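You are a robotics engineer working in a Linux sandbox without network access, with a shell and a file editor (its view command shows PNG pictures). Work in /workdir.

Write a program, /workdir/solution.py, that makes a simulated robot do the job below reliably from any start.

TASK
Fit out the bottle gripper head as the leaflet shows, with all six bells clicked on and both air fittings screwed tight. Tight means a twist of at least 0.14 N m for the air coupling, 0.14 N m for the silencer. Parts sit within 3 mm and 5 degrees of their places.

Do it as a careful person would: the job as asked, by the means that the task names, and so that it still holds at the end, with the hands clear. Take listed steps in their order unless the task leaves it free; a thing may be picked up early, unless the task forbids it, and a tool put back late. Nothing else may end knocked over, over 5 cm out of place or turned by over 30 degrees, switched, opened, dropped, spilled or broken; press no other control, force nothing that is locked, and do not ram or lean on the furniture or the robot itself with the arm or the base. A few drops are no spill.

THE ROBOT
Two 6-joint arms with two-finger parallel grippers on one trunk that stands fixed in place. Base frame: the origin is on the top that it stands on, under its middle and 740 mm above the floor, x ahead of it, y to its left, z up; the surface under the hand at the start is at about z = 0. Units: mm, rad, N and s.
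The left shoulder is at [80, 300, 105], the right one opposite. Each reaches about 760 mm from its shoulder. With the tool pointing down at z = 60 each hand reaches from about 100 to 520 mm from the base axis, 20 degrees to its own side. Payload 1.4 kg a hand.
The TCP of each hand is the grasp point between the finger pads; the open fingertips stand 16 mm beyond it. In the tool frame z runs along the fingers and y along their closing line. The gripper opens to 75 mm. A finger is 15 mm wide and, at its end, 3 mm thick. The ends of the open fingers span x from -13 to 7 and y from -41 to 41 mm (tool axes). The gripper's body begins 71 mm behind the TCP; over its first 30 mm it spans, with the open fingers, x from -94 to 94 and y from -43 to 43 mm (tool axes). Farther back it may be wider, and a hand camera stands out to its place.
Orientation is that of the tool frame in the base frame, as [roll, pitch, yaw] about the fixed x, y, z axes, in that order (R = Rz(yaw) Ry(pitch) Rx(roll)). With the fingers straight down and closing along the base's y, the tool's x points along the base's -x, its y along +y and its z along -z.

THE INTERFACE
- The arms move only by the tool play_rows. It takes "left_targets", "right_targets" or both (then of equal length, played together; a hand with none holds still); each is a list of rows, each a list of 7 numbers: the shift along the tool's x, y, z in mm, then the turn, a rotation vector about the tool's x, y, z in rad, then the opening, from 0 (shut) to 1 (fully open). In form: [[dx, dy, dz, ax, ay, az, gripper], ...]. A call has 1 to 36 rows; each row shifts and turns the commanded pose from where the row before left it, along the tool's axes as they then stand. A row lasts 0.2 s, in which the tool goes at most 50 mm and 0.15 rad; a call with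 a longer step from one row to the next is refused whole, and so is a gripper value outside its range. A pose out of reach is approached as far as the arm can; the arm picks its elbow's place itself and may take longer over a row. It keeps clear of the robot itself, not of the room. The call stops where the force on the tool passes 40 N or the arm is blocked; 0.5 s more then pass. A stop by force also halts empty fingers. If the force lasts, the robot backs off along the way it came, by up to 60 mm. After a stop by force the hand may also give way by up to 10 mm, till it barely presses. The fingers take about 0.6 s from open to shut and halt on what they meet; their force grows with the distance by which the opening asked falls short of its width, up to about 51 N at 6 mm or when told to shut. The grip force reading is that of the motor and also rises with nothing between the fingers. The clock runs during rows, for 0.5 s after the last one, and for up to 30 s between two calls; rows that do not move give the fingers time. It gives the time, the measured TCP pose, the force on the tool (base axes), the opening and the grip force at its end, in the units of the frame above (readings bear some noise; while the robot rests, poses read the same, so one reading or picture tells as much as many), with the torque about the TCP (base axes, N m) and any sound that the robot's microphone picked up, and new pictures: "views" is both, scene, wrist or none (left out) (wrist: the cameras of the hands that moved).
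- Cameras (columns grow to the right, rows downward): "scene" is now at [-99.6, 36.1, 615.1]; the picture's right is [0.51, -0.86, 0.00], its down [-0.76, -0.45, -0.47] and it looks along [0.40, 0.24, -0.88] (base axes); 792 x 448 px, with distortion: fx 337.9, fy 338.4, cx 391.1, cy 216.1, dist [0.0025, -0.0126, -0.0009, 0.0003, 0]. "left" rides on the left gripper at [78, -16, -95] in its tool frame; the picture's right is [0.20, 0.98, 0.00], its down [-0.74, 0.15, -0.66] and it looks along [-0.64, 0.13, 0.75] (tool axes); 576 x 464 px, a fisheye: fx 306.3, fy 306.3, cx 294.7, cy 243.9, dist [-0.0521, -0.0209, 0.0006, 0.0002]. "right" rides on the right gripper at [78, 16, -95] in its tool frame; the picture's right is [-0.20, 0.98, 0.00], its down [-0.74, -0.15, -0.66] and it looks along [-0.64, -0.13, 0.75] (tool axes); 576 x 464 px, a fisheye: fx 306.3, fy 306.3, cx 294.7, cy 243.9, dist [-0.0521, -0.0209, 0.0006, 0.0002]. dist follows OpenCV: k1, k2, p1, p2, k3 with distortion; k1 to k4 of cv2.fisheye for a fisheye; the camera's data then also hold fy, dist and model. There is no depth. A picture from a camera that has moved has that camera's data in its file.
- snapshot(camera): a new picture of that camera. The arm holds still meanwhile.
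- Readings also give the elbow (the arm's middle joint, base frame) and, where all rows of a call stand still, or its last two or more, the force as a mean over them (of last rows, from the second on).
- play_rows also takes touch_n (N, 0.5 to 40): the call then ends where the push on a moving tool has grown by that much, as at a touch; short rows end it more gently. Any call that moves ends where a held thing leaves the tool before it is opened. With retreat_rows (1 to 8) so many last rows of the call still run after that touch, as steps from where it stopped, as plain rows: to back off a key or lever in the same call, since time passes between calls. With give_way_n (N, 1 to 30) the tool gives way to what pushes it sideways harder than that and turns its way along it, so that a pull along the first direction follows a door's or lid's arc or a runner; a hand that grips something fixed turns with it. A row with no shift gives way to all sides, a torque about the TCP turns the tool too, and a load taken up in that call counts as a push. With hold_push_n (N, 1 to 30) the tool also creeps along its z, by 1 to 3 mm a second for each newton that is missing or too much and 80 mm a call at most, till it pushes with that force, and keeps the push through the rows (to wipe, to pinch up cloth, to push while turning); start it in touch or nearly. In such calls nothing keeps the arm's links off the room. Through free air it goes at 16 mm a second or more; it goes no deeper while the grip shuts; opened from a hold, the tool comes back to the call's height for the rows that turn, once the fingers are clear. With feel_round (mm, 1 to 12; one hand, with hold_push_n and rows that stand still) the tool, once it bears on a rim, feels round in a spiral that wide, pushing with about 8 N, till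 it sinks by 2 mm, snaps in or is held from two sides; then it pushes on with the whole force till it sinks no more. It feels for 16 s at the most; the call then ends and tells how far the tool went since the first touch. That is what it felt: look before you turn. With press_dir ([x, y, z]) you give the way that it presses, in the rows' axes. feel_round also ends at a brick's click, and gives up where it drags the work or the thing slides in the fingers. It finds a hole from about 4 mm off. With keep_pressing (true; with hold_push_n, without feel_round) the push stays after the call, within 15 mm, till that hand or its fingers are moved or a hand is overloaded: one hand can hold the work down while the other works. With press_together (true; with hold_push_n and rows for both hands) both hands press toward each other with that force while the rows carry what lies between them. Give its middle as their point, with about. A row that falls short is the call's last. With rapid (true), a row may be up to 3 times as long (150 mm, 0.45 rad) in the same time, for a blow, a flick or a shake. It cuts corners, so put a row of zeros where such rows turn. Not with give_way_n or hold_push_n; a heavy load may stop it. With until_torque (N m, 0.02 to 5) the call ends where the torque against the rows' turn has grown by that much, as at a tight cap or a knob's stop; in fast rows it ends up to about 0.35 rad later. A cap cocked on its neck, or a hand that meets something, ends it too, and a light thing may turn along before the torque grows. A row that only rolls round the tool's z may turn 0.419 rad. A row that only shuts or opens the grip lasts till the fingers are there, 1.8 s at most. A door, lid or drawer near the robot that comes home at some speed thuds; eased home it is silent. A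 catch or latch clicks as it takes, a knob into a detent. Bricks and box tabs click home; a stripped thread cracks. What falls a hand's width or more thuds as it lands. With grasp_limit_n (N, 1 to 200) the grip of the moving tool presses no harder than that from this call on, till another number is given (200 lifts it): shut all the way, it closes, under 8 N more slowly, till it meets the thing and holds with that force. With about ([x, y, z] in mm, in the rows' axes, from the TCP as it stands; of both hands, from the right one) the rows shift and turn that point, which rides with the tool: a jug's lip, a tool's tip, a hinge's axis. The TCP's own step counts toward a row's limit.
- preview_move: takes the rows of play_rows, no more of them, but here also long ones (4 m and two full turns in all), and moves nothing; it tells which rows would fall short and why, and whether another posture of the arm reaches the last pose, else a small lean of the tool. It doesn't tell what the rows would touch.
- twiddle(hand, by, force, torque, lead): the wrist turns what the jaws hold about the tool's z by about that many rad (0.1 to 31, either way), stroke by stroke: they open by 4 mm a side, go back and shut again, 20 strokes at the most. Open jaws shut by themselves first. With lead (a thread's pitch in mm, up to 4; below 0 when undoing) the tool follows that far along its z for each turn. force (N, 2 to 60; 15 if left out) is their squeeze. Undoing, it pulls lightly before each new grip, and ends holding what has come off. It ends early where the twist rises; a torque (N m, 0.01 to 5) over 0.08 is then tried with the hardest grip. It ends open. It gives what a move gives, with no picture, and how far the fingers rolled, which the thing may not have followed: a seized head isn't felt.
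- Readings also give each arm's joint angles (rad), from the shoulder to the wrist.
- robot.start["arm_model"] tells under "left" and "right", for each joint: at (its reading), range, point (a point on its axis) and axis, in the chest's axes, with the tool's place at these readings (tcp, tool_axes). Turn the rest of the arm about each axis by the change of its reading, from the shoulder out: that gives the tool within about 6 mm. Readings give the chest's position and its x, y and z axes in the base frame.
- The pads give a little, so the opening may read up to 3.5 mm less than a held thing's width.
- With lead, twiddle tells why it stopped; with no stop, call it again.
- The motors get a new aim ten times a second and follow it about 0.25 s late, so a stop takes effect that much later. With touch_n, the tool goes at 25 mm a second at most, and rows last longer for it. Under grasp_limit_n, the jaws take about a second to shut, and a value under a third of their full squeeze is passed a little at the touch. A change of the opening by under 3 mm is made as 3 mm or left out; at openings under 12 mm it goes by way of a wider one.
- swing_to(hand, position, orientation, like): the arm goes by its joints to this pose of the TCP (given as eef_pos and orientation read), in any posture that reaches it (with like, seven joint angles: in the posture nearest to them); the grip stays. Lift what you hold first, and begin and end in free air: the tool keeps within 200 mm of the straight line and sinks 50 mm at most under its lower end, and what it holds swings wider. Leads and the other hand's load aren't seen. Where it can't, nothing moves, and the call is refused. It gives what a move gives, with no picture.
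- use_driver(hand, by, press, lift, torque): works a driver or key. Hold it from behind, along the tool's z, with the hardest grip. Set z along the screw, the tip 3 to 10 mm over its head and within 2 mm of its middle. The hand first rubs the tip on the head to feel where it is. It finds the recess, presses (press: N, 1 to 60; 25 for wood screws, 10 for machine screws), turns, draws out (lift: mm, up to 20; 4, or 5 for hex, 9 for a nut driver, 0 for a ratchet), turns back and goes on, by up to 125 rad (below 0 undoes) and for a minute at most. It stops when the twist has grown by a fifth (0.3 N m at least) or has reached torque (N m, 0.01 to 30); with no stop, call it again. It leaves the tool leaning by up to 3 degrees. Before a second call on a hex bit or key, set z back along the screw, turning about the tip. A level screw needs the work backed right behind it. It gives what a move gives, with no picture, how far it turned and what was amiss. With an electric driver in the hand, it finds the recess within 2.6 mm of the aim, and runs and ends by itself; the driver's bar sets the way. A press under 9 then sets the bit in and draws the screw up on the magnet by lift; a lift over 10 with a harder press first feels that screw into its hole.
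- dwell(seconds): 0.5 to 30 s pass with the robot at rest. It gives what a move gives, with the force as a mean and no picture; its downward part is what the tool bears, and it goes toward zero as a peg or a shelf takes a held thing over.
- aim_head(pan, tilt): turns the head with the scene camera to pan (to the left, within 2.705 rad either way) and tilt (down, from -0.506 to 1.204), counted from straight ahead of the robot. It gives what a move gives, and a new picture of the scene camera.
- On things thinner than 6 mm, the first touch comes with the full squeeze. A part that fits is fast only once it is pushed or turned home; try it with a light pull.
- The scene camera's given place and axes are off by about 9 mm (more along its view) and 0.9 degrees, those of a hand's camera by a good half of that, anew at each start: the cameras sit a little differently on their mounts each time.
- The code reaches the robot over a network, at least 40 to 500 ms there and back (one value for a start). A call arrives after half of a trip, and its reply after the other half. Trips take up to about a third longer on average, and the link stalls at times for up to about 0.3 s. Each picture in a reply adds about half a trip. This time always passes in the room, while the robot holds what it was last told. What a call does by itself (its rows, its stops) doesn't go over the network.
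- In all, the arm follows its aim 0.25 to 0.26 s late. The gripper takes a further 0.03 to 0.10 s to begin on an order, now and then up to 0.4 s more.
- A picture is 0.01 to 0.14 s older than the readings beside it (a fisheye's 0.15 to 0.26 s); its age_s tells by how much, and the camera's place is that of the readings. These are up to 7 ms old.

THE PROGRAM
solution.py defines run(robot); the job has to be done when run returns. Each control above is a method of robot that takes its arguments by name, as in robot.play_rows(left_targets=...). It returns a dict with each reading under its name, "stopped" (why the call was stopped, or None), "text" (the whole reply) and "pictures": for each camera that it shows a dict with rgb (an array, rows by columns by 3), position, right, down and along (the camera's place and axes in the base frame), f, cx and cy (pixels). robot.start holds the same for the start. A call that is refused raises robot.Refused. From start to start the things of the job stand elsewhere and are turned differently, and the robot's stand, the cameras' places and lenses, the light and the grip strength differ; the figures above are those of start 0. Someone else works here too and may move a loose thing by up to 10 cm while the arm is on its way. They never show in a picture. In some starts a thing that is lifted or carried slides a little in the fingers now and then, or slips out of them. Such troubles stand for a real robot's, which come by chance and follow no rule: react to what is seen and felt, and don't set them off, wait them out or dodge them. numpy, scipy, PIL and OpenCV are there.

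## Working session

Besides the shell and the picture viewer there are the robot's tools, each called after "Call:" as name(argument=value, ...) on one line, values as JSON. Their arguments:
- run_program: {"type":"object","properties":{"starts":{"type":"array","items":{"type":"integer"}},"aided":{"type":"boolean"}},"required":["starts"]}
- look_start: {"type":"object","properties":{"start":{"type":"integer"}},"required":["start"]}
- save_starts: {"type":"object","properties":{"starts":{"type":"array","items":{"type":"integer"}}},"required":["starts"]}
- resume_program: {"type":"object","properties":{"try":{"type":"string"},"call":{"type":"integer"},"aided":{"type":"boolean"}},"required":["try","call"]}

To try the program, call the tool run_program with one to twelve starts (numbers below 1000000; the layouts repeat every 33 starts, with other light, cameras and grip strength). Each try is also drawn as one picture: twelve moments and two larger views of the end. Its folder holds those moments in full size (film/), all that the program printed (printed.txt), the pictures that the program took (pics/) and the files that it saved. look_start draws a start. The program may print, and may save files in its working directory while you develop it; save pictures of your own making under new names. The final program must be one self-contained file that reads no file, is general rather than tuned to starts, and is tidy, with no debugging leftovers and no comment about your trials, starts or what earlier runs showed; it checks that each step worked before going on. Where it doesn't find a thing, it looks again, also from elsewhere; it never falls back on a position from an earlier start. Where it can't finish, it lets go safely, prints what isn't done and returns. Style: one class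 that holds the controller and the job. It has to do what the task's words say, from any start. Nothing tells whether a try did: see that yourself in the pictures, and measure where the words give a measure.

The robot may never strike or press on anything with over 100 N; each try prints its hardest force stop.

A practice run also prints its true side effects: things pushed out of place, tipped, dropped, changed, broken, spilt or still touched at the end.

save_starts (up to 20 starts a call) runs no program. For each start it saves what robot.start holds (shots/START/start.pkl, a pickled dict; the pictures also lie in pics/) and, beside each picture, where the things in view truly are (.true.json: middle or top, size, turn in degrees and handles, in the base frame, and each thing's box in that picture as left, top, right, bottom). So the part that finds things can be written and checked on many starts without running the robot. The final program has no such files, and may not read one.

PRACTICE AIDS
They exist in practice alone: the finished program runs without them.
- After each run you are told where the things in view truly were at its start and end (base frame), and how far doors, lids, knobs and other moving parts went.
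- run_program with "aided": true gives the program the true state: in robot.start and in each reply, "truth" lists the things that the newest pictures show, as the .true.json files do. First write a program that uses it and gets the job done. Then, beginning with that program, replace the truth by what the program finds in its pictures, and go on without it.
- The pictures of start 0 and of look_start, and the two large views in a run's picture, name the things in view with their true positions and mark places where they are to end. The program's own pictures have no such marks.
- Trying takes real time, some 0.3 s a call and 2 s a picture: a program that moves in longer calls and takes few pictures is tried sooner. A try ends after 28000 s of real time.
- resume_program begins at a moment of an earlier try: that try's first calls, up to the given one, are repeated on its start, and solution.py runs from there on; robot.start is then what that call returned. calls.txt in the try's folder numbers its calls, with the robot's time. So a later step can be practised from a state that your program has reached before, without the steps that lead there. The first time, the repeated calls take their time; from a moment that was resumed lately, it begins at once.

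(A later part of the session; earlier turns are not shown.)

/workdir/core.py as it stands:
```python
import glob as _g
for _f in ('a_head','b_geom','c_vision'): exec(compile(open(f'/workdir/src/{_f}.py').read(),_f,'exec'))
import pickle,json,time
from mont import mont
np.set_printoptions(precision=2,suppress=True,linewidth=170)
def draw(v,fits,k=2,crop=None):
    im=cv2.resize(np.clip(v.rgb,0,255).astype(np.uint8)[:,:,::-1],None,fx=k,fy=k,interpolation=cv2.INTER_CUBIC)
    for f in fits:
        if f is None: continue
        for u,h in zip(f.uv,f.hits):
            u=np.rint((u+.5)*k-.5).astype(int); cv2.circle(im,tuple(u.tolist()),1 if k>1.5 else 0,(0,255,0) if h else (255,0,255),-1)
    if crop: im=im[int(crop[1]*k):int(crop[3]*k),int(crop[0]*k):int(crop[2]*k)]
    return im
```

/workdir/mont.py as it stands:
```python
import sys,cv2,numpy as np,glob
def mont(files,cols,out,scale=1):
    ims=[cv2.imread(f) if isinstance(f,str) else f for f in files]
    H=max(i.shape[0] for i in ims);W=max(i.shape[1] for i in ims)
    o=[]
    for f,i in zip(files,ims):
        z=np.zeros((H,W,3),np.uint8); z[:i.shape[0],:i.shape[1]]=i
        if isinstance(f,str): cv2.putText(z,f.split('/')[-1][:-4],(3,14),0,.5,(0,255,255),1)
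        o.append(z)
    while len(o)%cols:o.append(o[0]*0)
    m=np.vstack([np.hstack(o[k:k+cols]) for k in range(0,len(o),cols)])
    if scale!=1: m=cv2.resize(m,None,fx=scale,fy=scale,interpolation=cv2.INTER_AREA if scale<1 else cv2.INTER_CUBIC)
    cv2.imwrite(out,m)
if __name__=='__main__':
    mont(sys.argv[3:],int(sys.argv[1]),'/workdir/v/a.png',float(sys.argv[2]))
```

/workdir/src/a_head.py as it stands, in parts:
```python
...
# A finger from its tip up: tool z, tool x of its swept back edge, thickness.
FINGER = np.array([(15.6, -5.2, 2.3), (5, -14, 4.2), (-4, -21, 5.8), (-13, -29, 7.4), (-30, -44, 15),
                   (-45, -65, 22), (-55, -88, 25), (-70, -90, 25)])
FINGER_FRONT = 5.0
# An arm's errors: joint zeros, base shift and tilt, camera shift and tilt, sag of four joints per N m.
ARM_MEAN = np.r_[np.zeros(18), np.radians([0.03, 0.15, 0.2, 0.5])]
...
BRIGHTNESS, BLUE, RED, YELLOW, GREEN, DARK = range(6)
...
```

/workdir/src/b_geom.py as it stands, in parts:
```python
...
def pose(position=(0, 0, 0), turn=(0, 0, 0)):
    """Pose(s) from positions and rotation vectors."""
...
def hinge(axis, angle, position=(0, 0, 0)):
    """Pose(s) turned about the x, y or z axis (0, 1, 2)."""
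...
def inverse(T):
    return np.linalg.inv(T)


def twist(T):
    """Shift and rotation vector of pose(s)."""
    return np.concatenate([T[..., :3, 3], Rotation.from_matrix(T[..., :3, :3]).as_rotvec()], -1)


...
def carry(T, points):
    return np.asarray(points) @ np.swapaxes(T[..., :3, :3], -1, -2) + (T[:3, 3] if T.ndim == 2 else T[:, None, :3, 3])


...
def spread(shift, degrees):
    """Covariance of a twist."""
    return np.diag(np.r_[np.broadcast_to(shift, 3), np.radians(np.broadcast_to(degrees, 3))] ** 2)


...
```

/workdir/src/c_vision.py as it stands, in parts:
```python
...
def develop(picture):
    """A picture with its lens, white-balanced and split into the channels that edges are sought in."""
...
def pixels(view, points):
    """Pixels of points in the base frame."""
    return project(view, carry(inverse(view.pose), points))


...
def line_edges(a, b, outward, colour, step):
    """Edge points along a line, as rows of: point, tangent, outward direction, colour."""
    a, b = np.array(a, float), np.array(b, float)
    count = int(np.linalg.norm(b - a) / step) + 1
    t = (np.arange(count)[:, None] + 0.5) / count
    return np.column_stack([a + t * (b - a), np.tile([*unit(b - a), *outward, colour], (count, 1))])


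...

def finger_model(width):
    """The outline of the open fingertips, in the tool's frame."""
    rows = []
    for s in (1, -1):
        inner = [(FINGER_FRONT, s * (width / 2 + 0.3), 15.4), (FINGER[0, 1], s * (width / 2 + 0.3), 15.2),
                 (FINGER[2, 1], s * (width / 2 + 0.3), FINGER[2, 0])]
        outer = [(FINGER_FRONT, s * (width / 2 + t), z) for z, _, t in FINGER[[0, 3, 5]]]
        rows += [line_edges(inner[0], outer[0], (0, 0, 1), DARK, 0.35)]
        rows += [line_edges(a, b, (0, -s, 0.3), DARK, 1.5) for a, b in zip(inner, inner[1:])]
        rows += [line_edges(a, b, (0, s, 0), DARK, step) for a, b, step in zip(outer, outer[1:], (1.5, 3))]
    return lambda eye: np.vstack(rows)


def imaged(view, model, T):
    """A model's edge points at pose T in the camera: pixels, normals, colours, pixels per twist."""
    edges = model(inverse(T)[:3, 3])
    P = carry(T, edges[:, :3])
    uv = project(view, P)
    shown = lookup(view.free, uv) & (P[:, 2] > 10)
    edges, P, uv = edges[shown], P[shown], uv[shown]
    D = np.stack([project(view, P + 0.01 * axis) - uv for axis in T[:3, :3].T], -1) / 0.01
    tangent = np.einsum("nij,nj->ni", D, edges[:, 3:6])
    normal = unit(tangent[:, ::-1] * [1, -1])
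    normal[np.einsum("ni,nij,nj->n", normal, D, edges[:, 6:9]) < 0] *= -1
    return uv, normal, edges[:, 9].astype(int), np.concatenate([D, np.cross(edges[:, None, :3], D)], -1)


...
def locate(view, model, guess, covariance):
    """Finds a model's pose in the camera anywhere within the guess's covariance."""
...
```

```bash
cd /workdir; python3 - <<'E'
import re
s=open('src/c_vision.py').read()
a=s.index('def finger_model'); b=s.index('def imaged')
s=s[:a]+'''def finger_model(width):
    """The outline of the fingertips, in the tool's frame."""
    rows = []
    for s in (1, -1):
        back, heel, tip, corner, knee, root = (FINGERTIP + [0, width / 2, 0]) * [1, s, 1]
        rows += [line_edges(a, b, outward, DARK, step) for a, b, outward, step in (
            (back, heel, (0, -s, 0.3), 1.6), (heel, tip, (0, -s, 0.3), 1.3), (tip, corner, (0, 0, 1), 0.45),
            (corner, knee, (0, s, 0), 1.4), (knee, root, (0, s, 0), 3.0))]
    return lambda eye: np.vstack(rows)


'''+s[b:]
open('src/c_vision.py','w').write(s)
s=open('src/a_head.py').read()
s=s.replace('FINGER_FRONT = 5.0\n','''FINGER_FRONT = 6.0
# Its outline as the hand's camera sees it, from the back edge round the tip: x, y beyond the pad, z.
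FINGERTIP = np.array([(-22.17, 0.31, -3.96), (-5.21, 0.1, 14.74), (5.22, 0.25, 15.07), (6.01, 2.74, 15.08),
                      (5.88, 7.79, -12.29), (5.82, 21.51, -45.01)])
''').replace('(15.6, -5.2, 2.3), (5, -14, 4.2), (-4, -21, 5.8), (-13, -29, 7.4), (-30, -44, 15)','(15.5, -5.2, 2.7), (5, -14, 4.6), (-4, -22, 6.3), (-13, -30, 8), (-30, -45, 15)')
open('src/a_head.py','w').write(s)
E
cat > t9.py <<'E'
from core import *
from scipy.optimize import least_squares
P=pickle.load(open('plates.pkl','rb'))
def view(i):
    s=pickle.load(open(f'shots/{i}/start.pkl','rb')); v=develop(s['pictures']['scene']); T,sc,C=P[i]
    x=twist(T); Tf=hinge(2,x[5],[x[0],x[1],0]); v.pose=inverse(T)@C; return v,Tf
v,_=view(11)
uv=np.array([(419,32),(1241,32),(1197,612),(491,606)])/4+[160,0]-.4
def corners(x): return carry(hinge(2,x[2],[x[0],x[1],x[6]])@hinge(1,x[3]),[(0,x[4],x[5]),(0,-x[4],x[5]),(0,-x[4],0),(0,x[4],0)])
o=least_squares(lambda x:np.r_[(pixels(v,corners(x))-uv).ravel(),(x[6]-1)],[240,0,0,.3,210,300,0]); print(o.x,o.fun); x=o.x
C=[(0,x[4],x[5]),(0,-x[4],x[5]),(0,-x[4],0),(0,x[4],0)]
E=np.vstack([line_edges(C[k],C[k-1],np.add(C[k],C[k-1])/2-[0,0,150],BRIGHTNESS,5) for k in range(4)])@np.eye(10)
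E[:,:3]=carry(hinge(1,x[3]),E[:,:3]); E[:,3:6]=carry(hinge(1,x[3]),E[:,3:6])
ims=[]
for i in P:
    v,Tf=view(i); g=inverse(v.pose)@pose([x[0],x[1],0])
    f=locate(v,lambda eye:E,g,spread([25,35,1.5],[.3,1,5])); y=twist(v.pose@f.pose)
    print(i,round(f.score,2),y[:3].round(0),np.degrees(y[3:]).round(1),end=' || ' if i%2 else '\n')
    if i in (0,3,7,13,21,26): ims.append(draw(v,[f],1))
mont(ims,2,'v/a.png')
E
python3 t9.py
```

```text
[246.24  13.88  -0.07   0.54 211.93 300.94   1.  ] [ 0.15  0.06  0.28 -0.06 -0.32 -0.21 -0.18  0.21  0.  ]
0 0.87 [258.  14.  -0.] [-0.   0.  -0.9]
1 1.0 [217. -49.  -1.] [  0.1  -0.  -10.3] || 2 1.0 [208.  29.  -1.] [-0.1 -0.  -8.1]
3 1.0 [254.  63.  -0.] [ 0.  -0.2 -0.2] || 4 0.82 [245. -77.  -0.] [ 0.  -0.  -3.3]
5 1.0 [236.   9.   1.] [ 0.1 -0.  -3.4] || 6 0.92 [259.  61.   1.] [ 0.1  0.5 -1.6]
7 0.97 [250.  76.   2.] [ 0.4 -0.6  4.9] || 8 1.0 [242.  14.   3.] [-0.3 -0.8  3.8]
9 0.99 [242. -50.  -0.] [ 0.1 -0.2  2.9] || 10 0.99 [244.  49.   1.] [-0.1  0.5 -0.2]
11 1.0 [245.  15.   2.] [-0.2  0.2 -4.6] || 12 0.86 [252.  43.  -1.] [-0.   0.2 -1.5]
13 0.81 [268. -60.  -0.] [0.1 0.  0. ] || 14 0.93 [248. -63.  -1.] [ 0.  -0.   3.6]
15 0.8 [250.  76.   2.] [-0.1 -1.2 -4. ] || 16 0.94 [237. -50.  -1.] [ 0.   0.1 -0.8]
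17 0.86 [256.  -9.   1.] [-0.2 -0.5  0.1] || 18 0.62 [248. -96.  -0.] [0.  0.2 3.5]
20 1.0 [240.  87.   0.] [ 0.2  0.  -0.1]
21 0.98 [269.   6.   0.] [ 0.1 -0.6 -0.5] || 22 1.0 [233.  44.   1.] [ 0.1 -0.2  2.9]
23 0.86 [253.  69.  -1.] [-0.   0.5  1.9] || 24 0.91 [255.  14.   0.] [ 0.3 -0.  -1.6]
25 0.85 [253. -56.  -0.] [-0.   0.   3.9] || 26 0.89 [190.  39.  -1.] [-0.   0.  -1.3]
27 1.0 [235.   6.  -1.] [ 0.1  0.1 -6.7] || 28 0.84 [230.   2.   1.] [-0.1  0.3 -0.3]
29 0.97 [ 237. -113.   -0.] [ 0.1 -0.1 -0.4] || 30 0.94 [240.  80.   3.] [-0.1 -0.3  1. ]
31 0.9 [228.  -4.   1.] [ 0.3 -0.4 -0.3] || 32 1.0 [229. -11.  -1.] [-0.  -0.1 -2.8]
```

View /workdir/v/a.png

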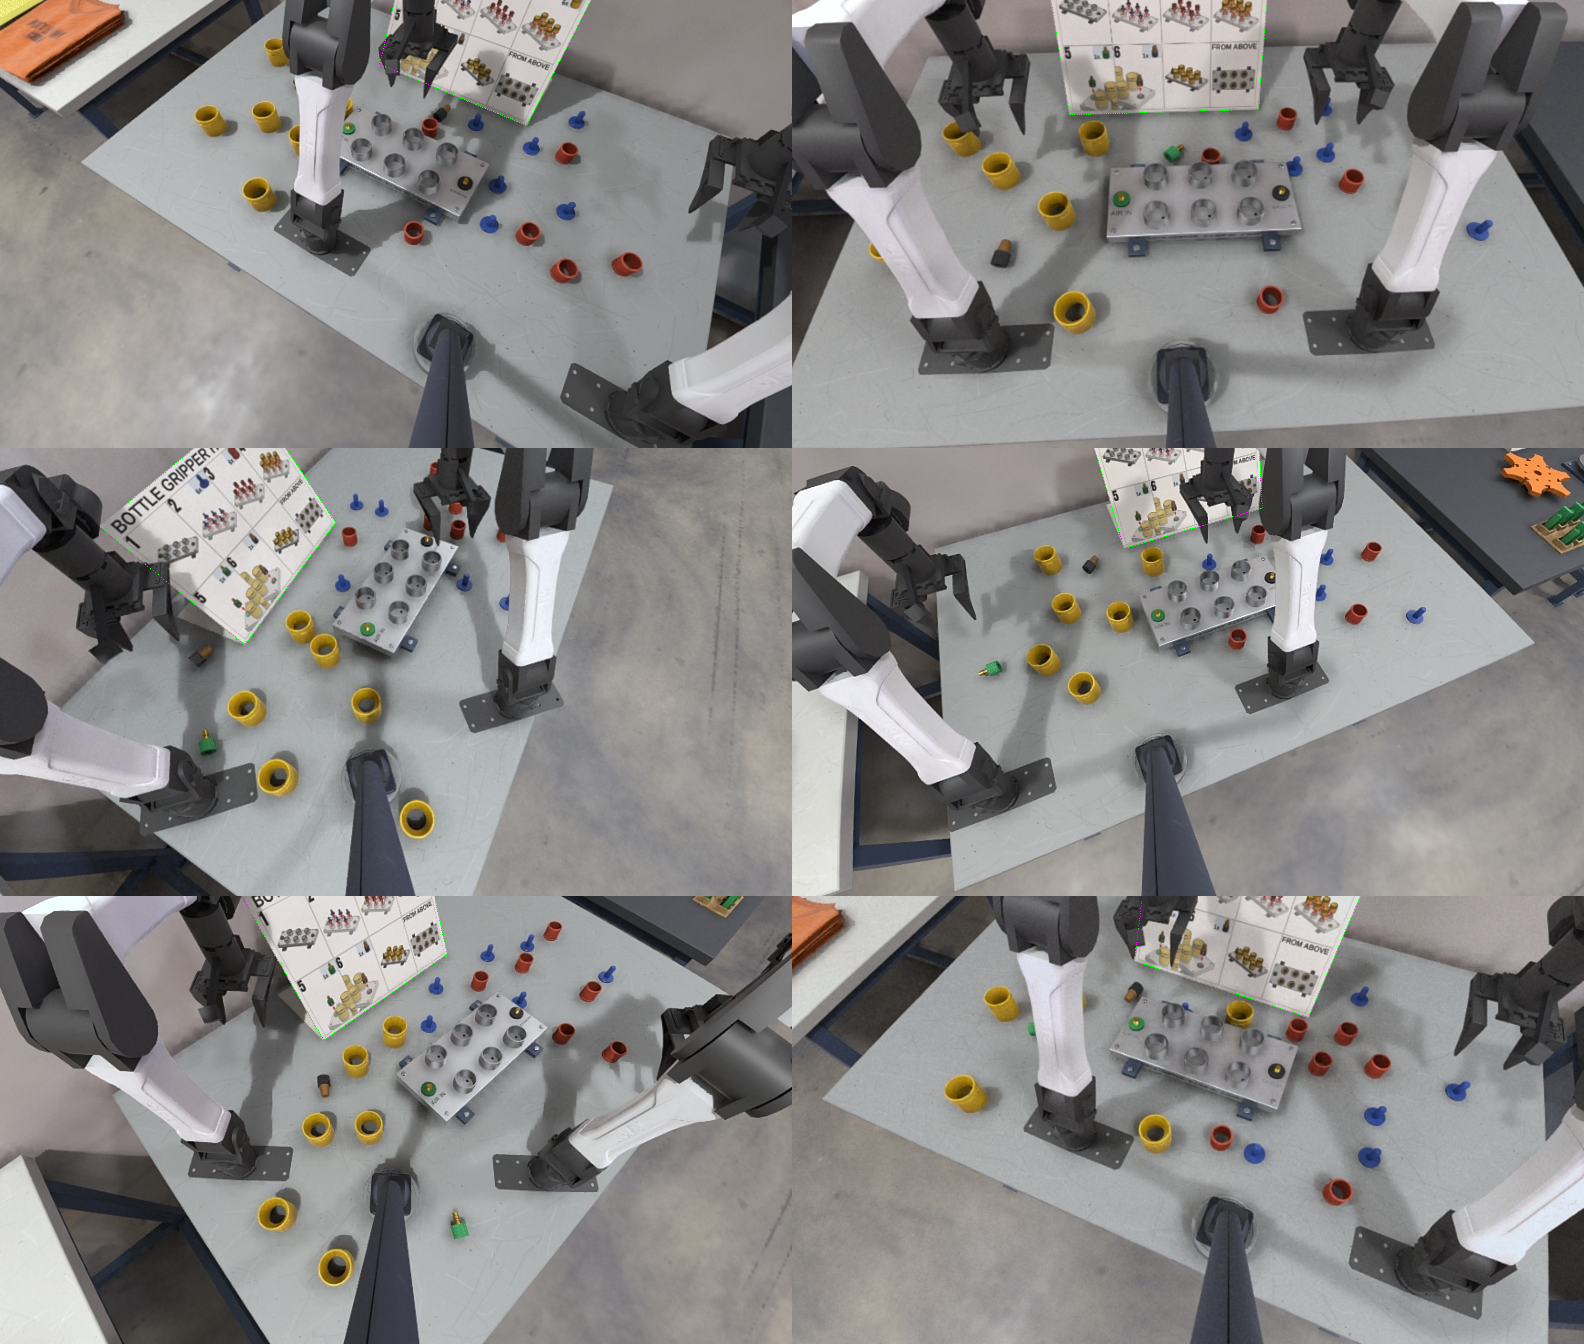

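```bash
cd /workdir && ls && cat src/a_head.py && cat src/b_geom.py
```

```text
cams5.pkl
core.py
dump.py
e1.py
e2.py
e3.py
kin.py
lib0.py
mont.py
par5.pkl
pics
plates.pkl
runs
shots
solution.py
src
start0
t1.py
t2.py
t3.py
t4.py
t5.py
t6.py
t7.py
t8.py
t9.py
v
vis0.py
vis1.py
"""Fits out the bottle gripper head: six pins, six sleeves, six bells, the air coupling, the silencer.

The arms' readings are some degrees off, so each arm is first calibrated against the head's plate with
its own camera. Parts are then found by colour, measured by fitting their outlines, and steered home
by eye. Lengths are in mm, angles in rad; a pose is a 4 x 4 matrix.
"""
from types import SimpleNamespace as Record

import cv2
import numpy as np
from scipy.spatial.transform import Rotation

# ---------------------------------------------------------------- the robot

SIDE = {"left": 1, "right": -1}
JOINT_LOW = np.array([-2.583, -1.536, 0.035, -1.536, 0.035, -2.059])
JOINT_HIGH = np.array([3.019, 2.059, 3.054, 1.536, 3.107, 2.059])
FULL_OPENING = 75.0
# A finger from its tip up: tool z, tool x of its swept back edge, thickness.
FINGER = np.array([(15.5, -5.2, 2.7), (5, -14, 4.6), (-4, -22, 6.3), (-13, -30, 8), (-30, -45, 15),
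                   (-45, -65, 22), (-55, -88, 25), (-70, -90, 25)])
FINGER_FRONT = 6.0
# Its outline as the hand's camera sees it, from the back edge round the tip: x, y beyond the pad, z.
FINGERTIP = np.array([(-22.17, 0.31, -3.96), (-5.21, 0.1, 14.74), (5.22, 0.25, 15.07), (6.01, 2.74, 15.08),
                      (5.88, 7.79, -12.29), (5.82, 21.51, -45.01)])
# An arm's errors: joint zeros, base shift and tilt, camera shift and tilt, sag of four joints per N m.
ARM_MEAN = np.r_[np.zeros(18), np.radians([0.03, 0.15, 0.2, 0.5])]
ARM_SPREAD = np.r_[np.radians([1.2, 1.2, 1.2, 2.5, 2.5, 2.5]), [4.0] * 3, np.radians([1.0, 1.2, 0.5]),
                   [3.5] * 3, np.radians([0.4] * 3), np.radians([0.06, 0.12, 0.3, 0.4])]

# ---------------------------------------------------------------- the kit

PLATE_HALF = (74.2, 169.3)
PLATE_TOP = 33.7
RIM_TOP = 57.9
PORT_TOP = 38.6
STUD_TOP = 50.1
SOCKETS = [np.array([x, y, 0.0]) for x in (41.26, -41.26) for y in (82.52, 0.0, -82.52)]
PORTS = {"coupling": np.array([0.0, 146.0, 0.0]), "silencer": np.array([0.0, -146.0, 0.0])}

# An edge is sought in brightness (either way round) or where a colour, or darkness, ends.
BRIGHTNESS, BLUE, RED, YELLOW, GREEN, DARK = range(6)


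def solid(colour, tubes=(), rings=(), walls=(), inner=()):
    """A turned body: tubes (r, bore, z0, z1) hide things; rings (r, z) and walls (r0, z0, r1, z1) give
    its outline, and inner rings (r, z) show as brightness edges."""
    return Record(colour=colour, tubes=tubes, rings=rings, walls=walls, inner=inner)


SOCKET = solid(BRIGHTNESS, [(22.5, 20.1, PLATE_TOP, RIM_TOP)], walls=[(22.9, 36, 22.9, 55)],
               inner=[(22.5, RIM_TOP), (20.1, RIM_TOP), (22.9, PLATE_TOP)])
AIR_HOLE = solid(DARK, rings=[(2.75, 34.0)])
STUD = solid(YELLOW, [(4.9, 0, PORT_TOP, STUD_TOP)], [(4.9, STUD_TOP)], [(4.9, 41, 4.9, 48)])
PORT = {kind: solid(colour, [(15.8, 0, 34.0, PORT_TOP)], [(15.8, 34.0), (16.1, PORT_TOP)])
        for kind, colour in (("coupling", GREEN), ("silencer", DARK))}
SHAPE = {
    "pin": [solid(BLUE, [(18.85, 0, 3.6, 4.2), (6.37, 0, 4.2, 33.5), (5, 0, 33.5, 35.6)],
                  [(18.85, 3.6), (18.85, 4.2), (6.37, 33.5), (5, 35.6)], [(6.37, 7, 6.37, 32)])],
    "sleeve": [solid(RED, [(18.83, 15, 1.5, 4), (18, 15, 4, 30), (18.83, 15.9, 30, 32.6), (18, 15.9, 32.6, 33.9)],
                     [(18.83, 1.5), (18.83, 32.6)], [(18, 6, 18, 28)], [(15.9, 33.9)])],
    "bell": [solid(YELLOW, [(26.5, 24.15, 0.3, 49.25)], [(26.6, 0.3), (26.7, 49.25)],
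                   [(26.55, 2, 26.55, 47)], [(24.15, 49.8)])],
    "coupling": [solid(GREEN, [(13, 0, 0.5, 20)], [(13, 0.5), (13, 20)], [(13, 2, 13, 18)]),
                 solid(YELLOW, [(4.5, 0, 20, 42)], [(4.5, 42)], [(5, 24, 4.5, 40)])],
    "silencer": [solid(DARK, [(11, 0, 0.5, 20)], [(11, 0.5), (11, 20)], [(11, 2, 11, 18)]),
                 solid(RED, [(7, 0, 20, 42)], [(7, 42)], [(9.5, 22, 7.2, 40)])],
}

# ---------------------------------------------------------------- poses and kinematics


def pose(position=(0, 0, 0), turn=(0, 0, 0)):
    """Pose(s) from positions and rotation vectors."""
    position, turn = np.broadcast_arrays(np.asarray(position, float), np.asarray(turn, float))
    T = np.zeros(position.shape[:-1] + (4, 4))
    T[..., :3, :3] = Rotation.from_rotvec(np.array(turn)).as_matrix()
    T[..., :3, 3], T[..., 3, 3] = position, 1
    return T


def hinge(axis, angle, position=(0, 0, 0)):
    """Pose(s) turned about the x, y or z axis (0, 1, 2)."""
    i, j = (axis + 1) % 3, (axis + 2) % 3
    T = np.zeros(np.shape(angle) + (4, 4))
    T[..., i, i] = T[..., j, j] = np.cos(angle)
    T[..., j, i], T[..., i, j] = np.sin(angle), -np.sin(angle)
    T[..., axis, axis], T[..., 3, 3], T[..., :3, 3] = 1, 1, position
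    return T


def inverse(T):
    return np.linalg.inv(T)


def twist(T):
    """Shift and rotation vector of pose(s)."""
    return np.concatenate([T[..., :3, 3], Rotation.from_matrix(T[..., :3, :3]).as_rotvec()], -1)


def untwist(x):
    return pose(x[..., :3], x[..., 3:])


def carry(T, points):
    return np.asarray(points) @ np.swapaxes(T[..., :3, :3], -1, -2) + (T[:3, 3] if T.ndim == 2 else T[:, None, :3, 3])


def unit(v):
    return v / (np.linalg.norm(v, axis=-1, keepdims=True) + 1e-12)


def spread(shift, degrees):
    """Covariance of a twist."""
    return np.diag(np.r_[np.broadcast_to(shift, 3), np.radians(np.broadcast_to(degrees, 3))] ** 2)


def adjoint(T):
    """Maps a small twist in the frame T to the frame that T is given in."""
    R = T[:3, :3]
    return np.block([[R, np.cross(T[:3, 3], R.T).T], [np.zeros((3, 3)), R]])


def shoulder(hand):
    return np.array([60.0, 300.0 * SIDE[hand], 105.0])


def links(hand, q):
    """Frames of shoulder, elbow, wrist pitch, wrist centre and tool for joint angles (..., 6)."""
    s = SIDE[hand]
    upper = hinge(2, -s * q[..., 0], shoulder(hand)) @ hinge(1, q[..., 1], (20, 0, 0))
    fore = upper @ hinge(1, q[..., 2], (0, 0, 264))
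    pitch = fore @ hinge(1, q[..., 3], (-60, 0, 245))
    wrist = pitch @ hinge(0, s * (np.pi / 2 - q[..., 4]), (0, 0, 74))
    return upper, fore, pitch, wrist, wrist @ hinge(2, -s * q[..., 5]) @ hinge(2, 0, (44, 0, 166.3))


def joints(hand, T):
    """Joint angles for tool pose(s); NaN beyond the arm's length."""
    s = SIDE[hand]
    w = (T @ [-44, 0, -166.3, 1])[..., :3] - shoulder(hand)
    yaw = np.arctan2(w[..., 1], w[..., 0])
    A = hinge(2, -yaw) @ T
    swing = -np.arcsin(np.clip(A[..., 1, 2], -1, 1))
    pitch = np.arctan2(A[..., 0, 2], A[..., 2, 2]) % (2 * np.pi)
    C = hinge(0, -swing) @ hinge(1, -pitch) @ A
    r = np.hypot(w[..., 0], w[..., 1]) - 20 - 74 * np.sin(pitch)
    z = w[..., 2] - 74 * np.cos(pitch)
    fore = np.hypot(245, 60)
    cosine = (r * r + z * z - 264 ** 2 - fore ** 2) / (2 * 264 * fore)
    bend = np.arccos(np.where(abs(cosine) < 1, cosine, np.nan))
    lift = np.arctan2(r, z) - np.arctan2(fore * np.sin(bend), 264 + fore * np.cos(bend))
    elbow = bend + np.arctan2(60, 245)
    return np.stack([-s * yaw, lift, elbow, pitch - lift - elbow, np.pi / 2 - s * swing,
                     -s * np.arctan2(C[..., 1, 0], C[..., 0, 0])], -1)


def leeway(q):
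    """How far joint angles stay from their limits and from a stretched elbow."""
    room = np.minimum(np.minimum(q - JOINT_LOW, JOINT_HIGH - q).min(-1), (q[..., 2] - 0.3) / 2)
    return np.nan_to_num(room, nan=-1.0)


def sagging(hand, q, errors):
    """True less read joint angles: zero errors and the sag under the arm's own weight."""
    upper, fore, pitch, wrist, tool = links(hand, q)
    at = [T[..., :3, 3] for T in (upper, fore, pitch, wrist)]
    axes = [upper[..., :3, 1]] * 3 + [-SIDE[hand] * wrist[..., :3, 0]]
    centres = [(at[0] + at[1]) / 2, (at[1] + at[2]) / 2, 0.3 * at[2] + 0.7 * at[3], at[3] + 54 * tool[..., :3, 2]]
    weights = [12.7, 9.8, 4.4, 9.8]
    offset = np.zeros(np.shape(q)) + errors[:6]
    for j in range(4):
        lever = sum(w * (c - at[j]) for w, c in zip(weights[j:], centres[j:])) / 1000
        offset[..., j + 1] += errors[18 + j] * (lever[..., 0] * axes[j][..., 1] - lever[..., 1] * axes[j][..., 0])
    return offset


def footing(hand, errors):
    """How the arm's base truly stands."""
    return pose(shoulder(hand) + errors[6:9], errors[9:12]) @ pose(-shoulder(hand))


def true_tool(hand, q, errors):
    return footing(hand, errors) @ links(hand, q + sagging(hand, q, errors))[-1]


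def camera_mount(hand, errors):
    s = SIDE[hand]
    down, along = unit(np.array([-0.7385, 0.1528 * s, -0.6567])), unit(np.array([-0.643, 0.1333 * s, 0.7542]))
    right = unit(np.cross(down, along))
    T = pose(np.array([78, -16 * s, -95]) + errors[12:15], errors[15:18])
    T[:3, :3] = T[:3, :3] @ np.column_stack([right, np.cross(along, right), along])
    return T
```

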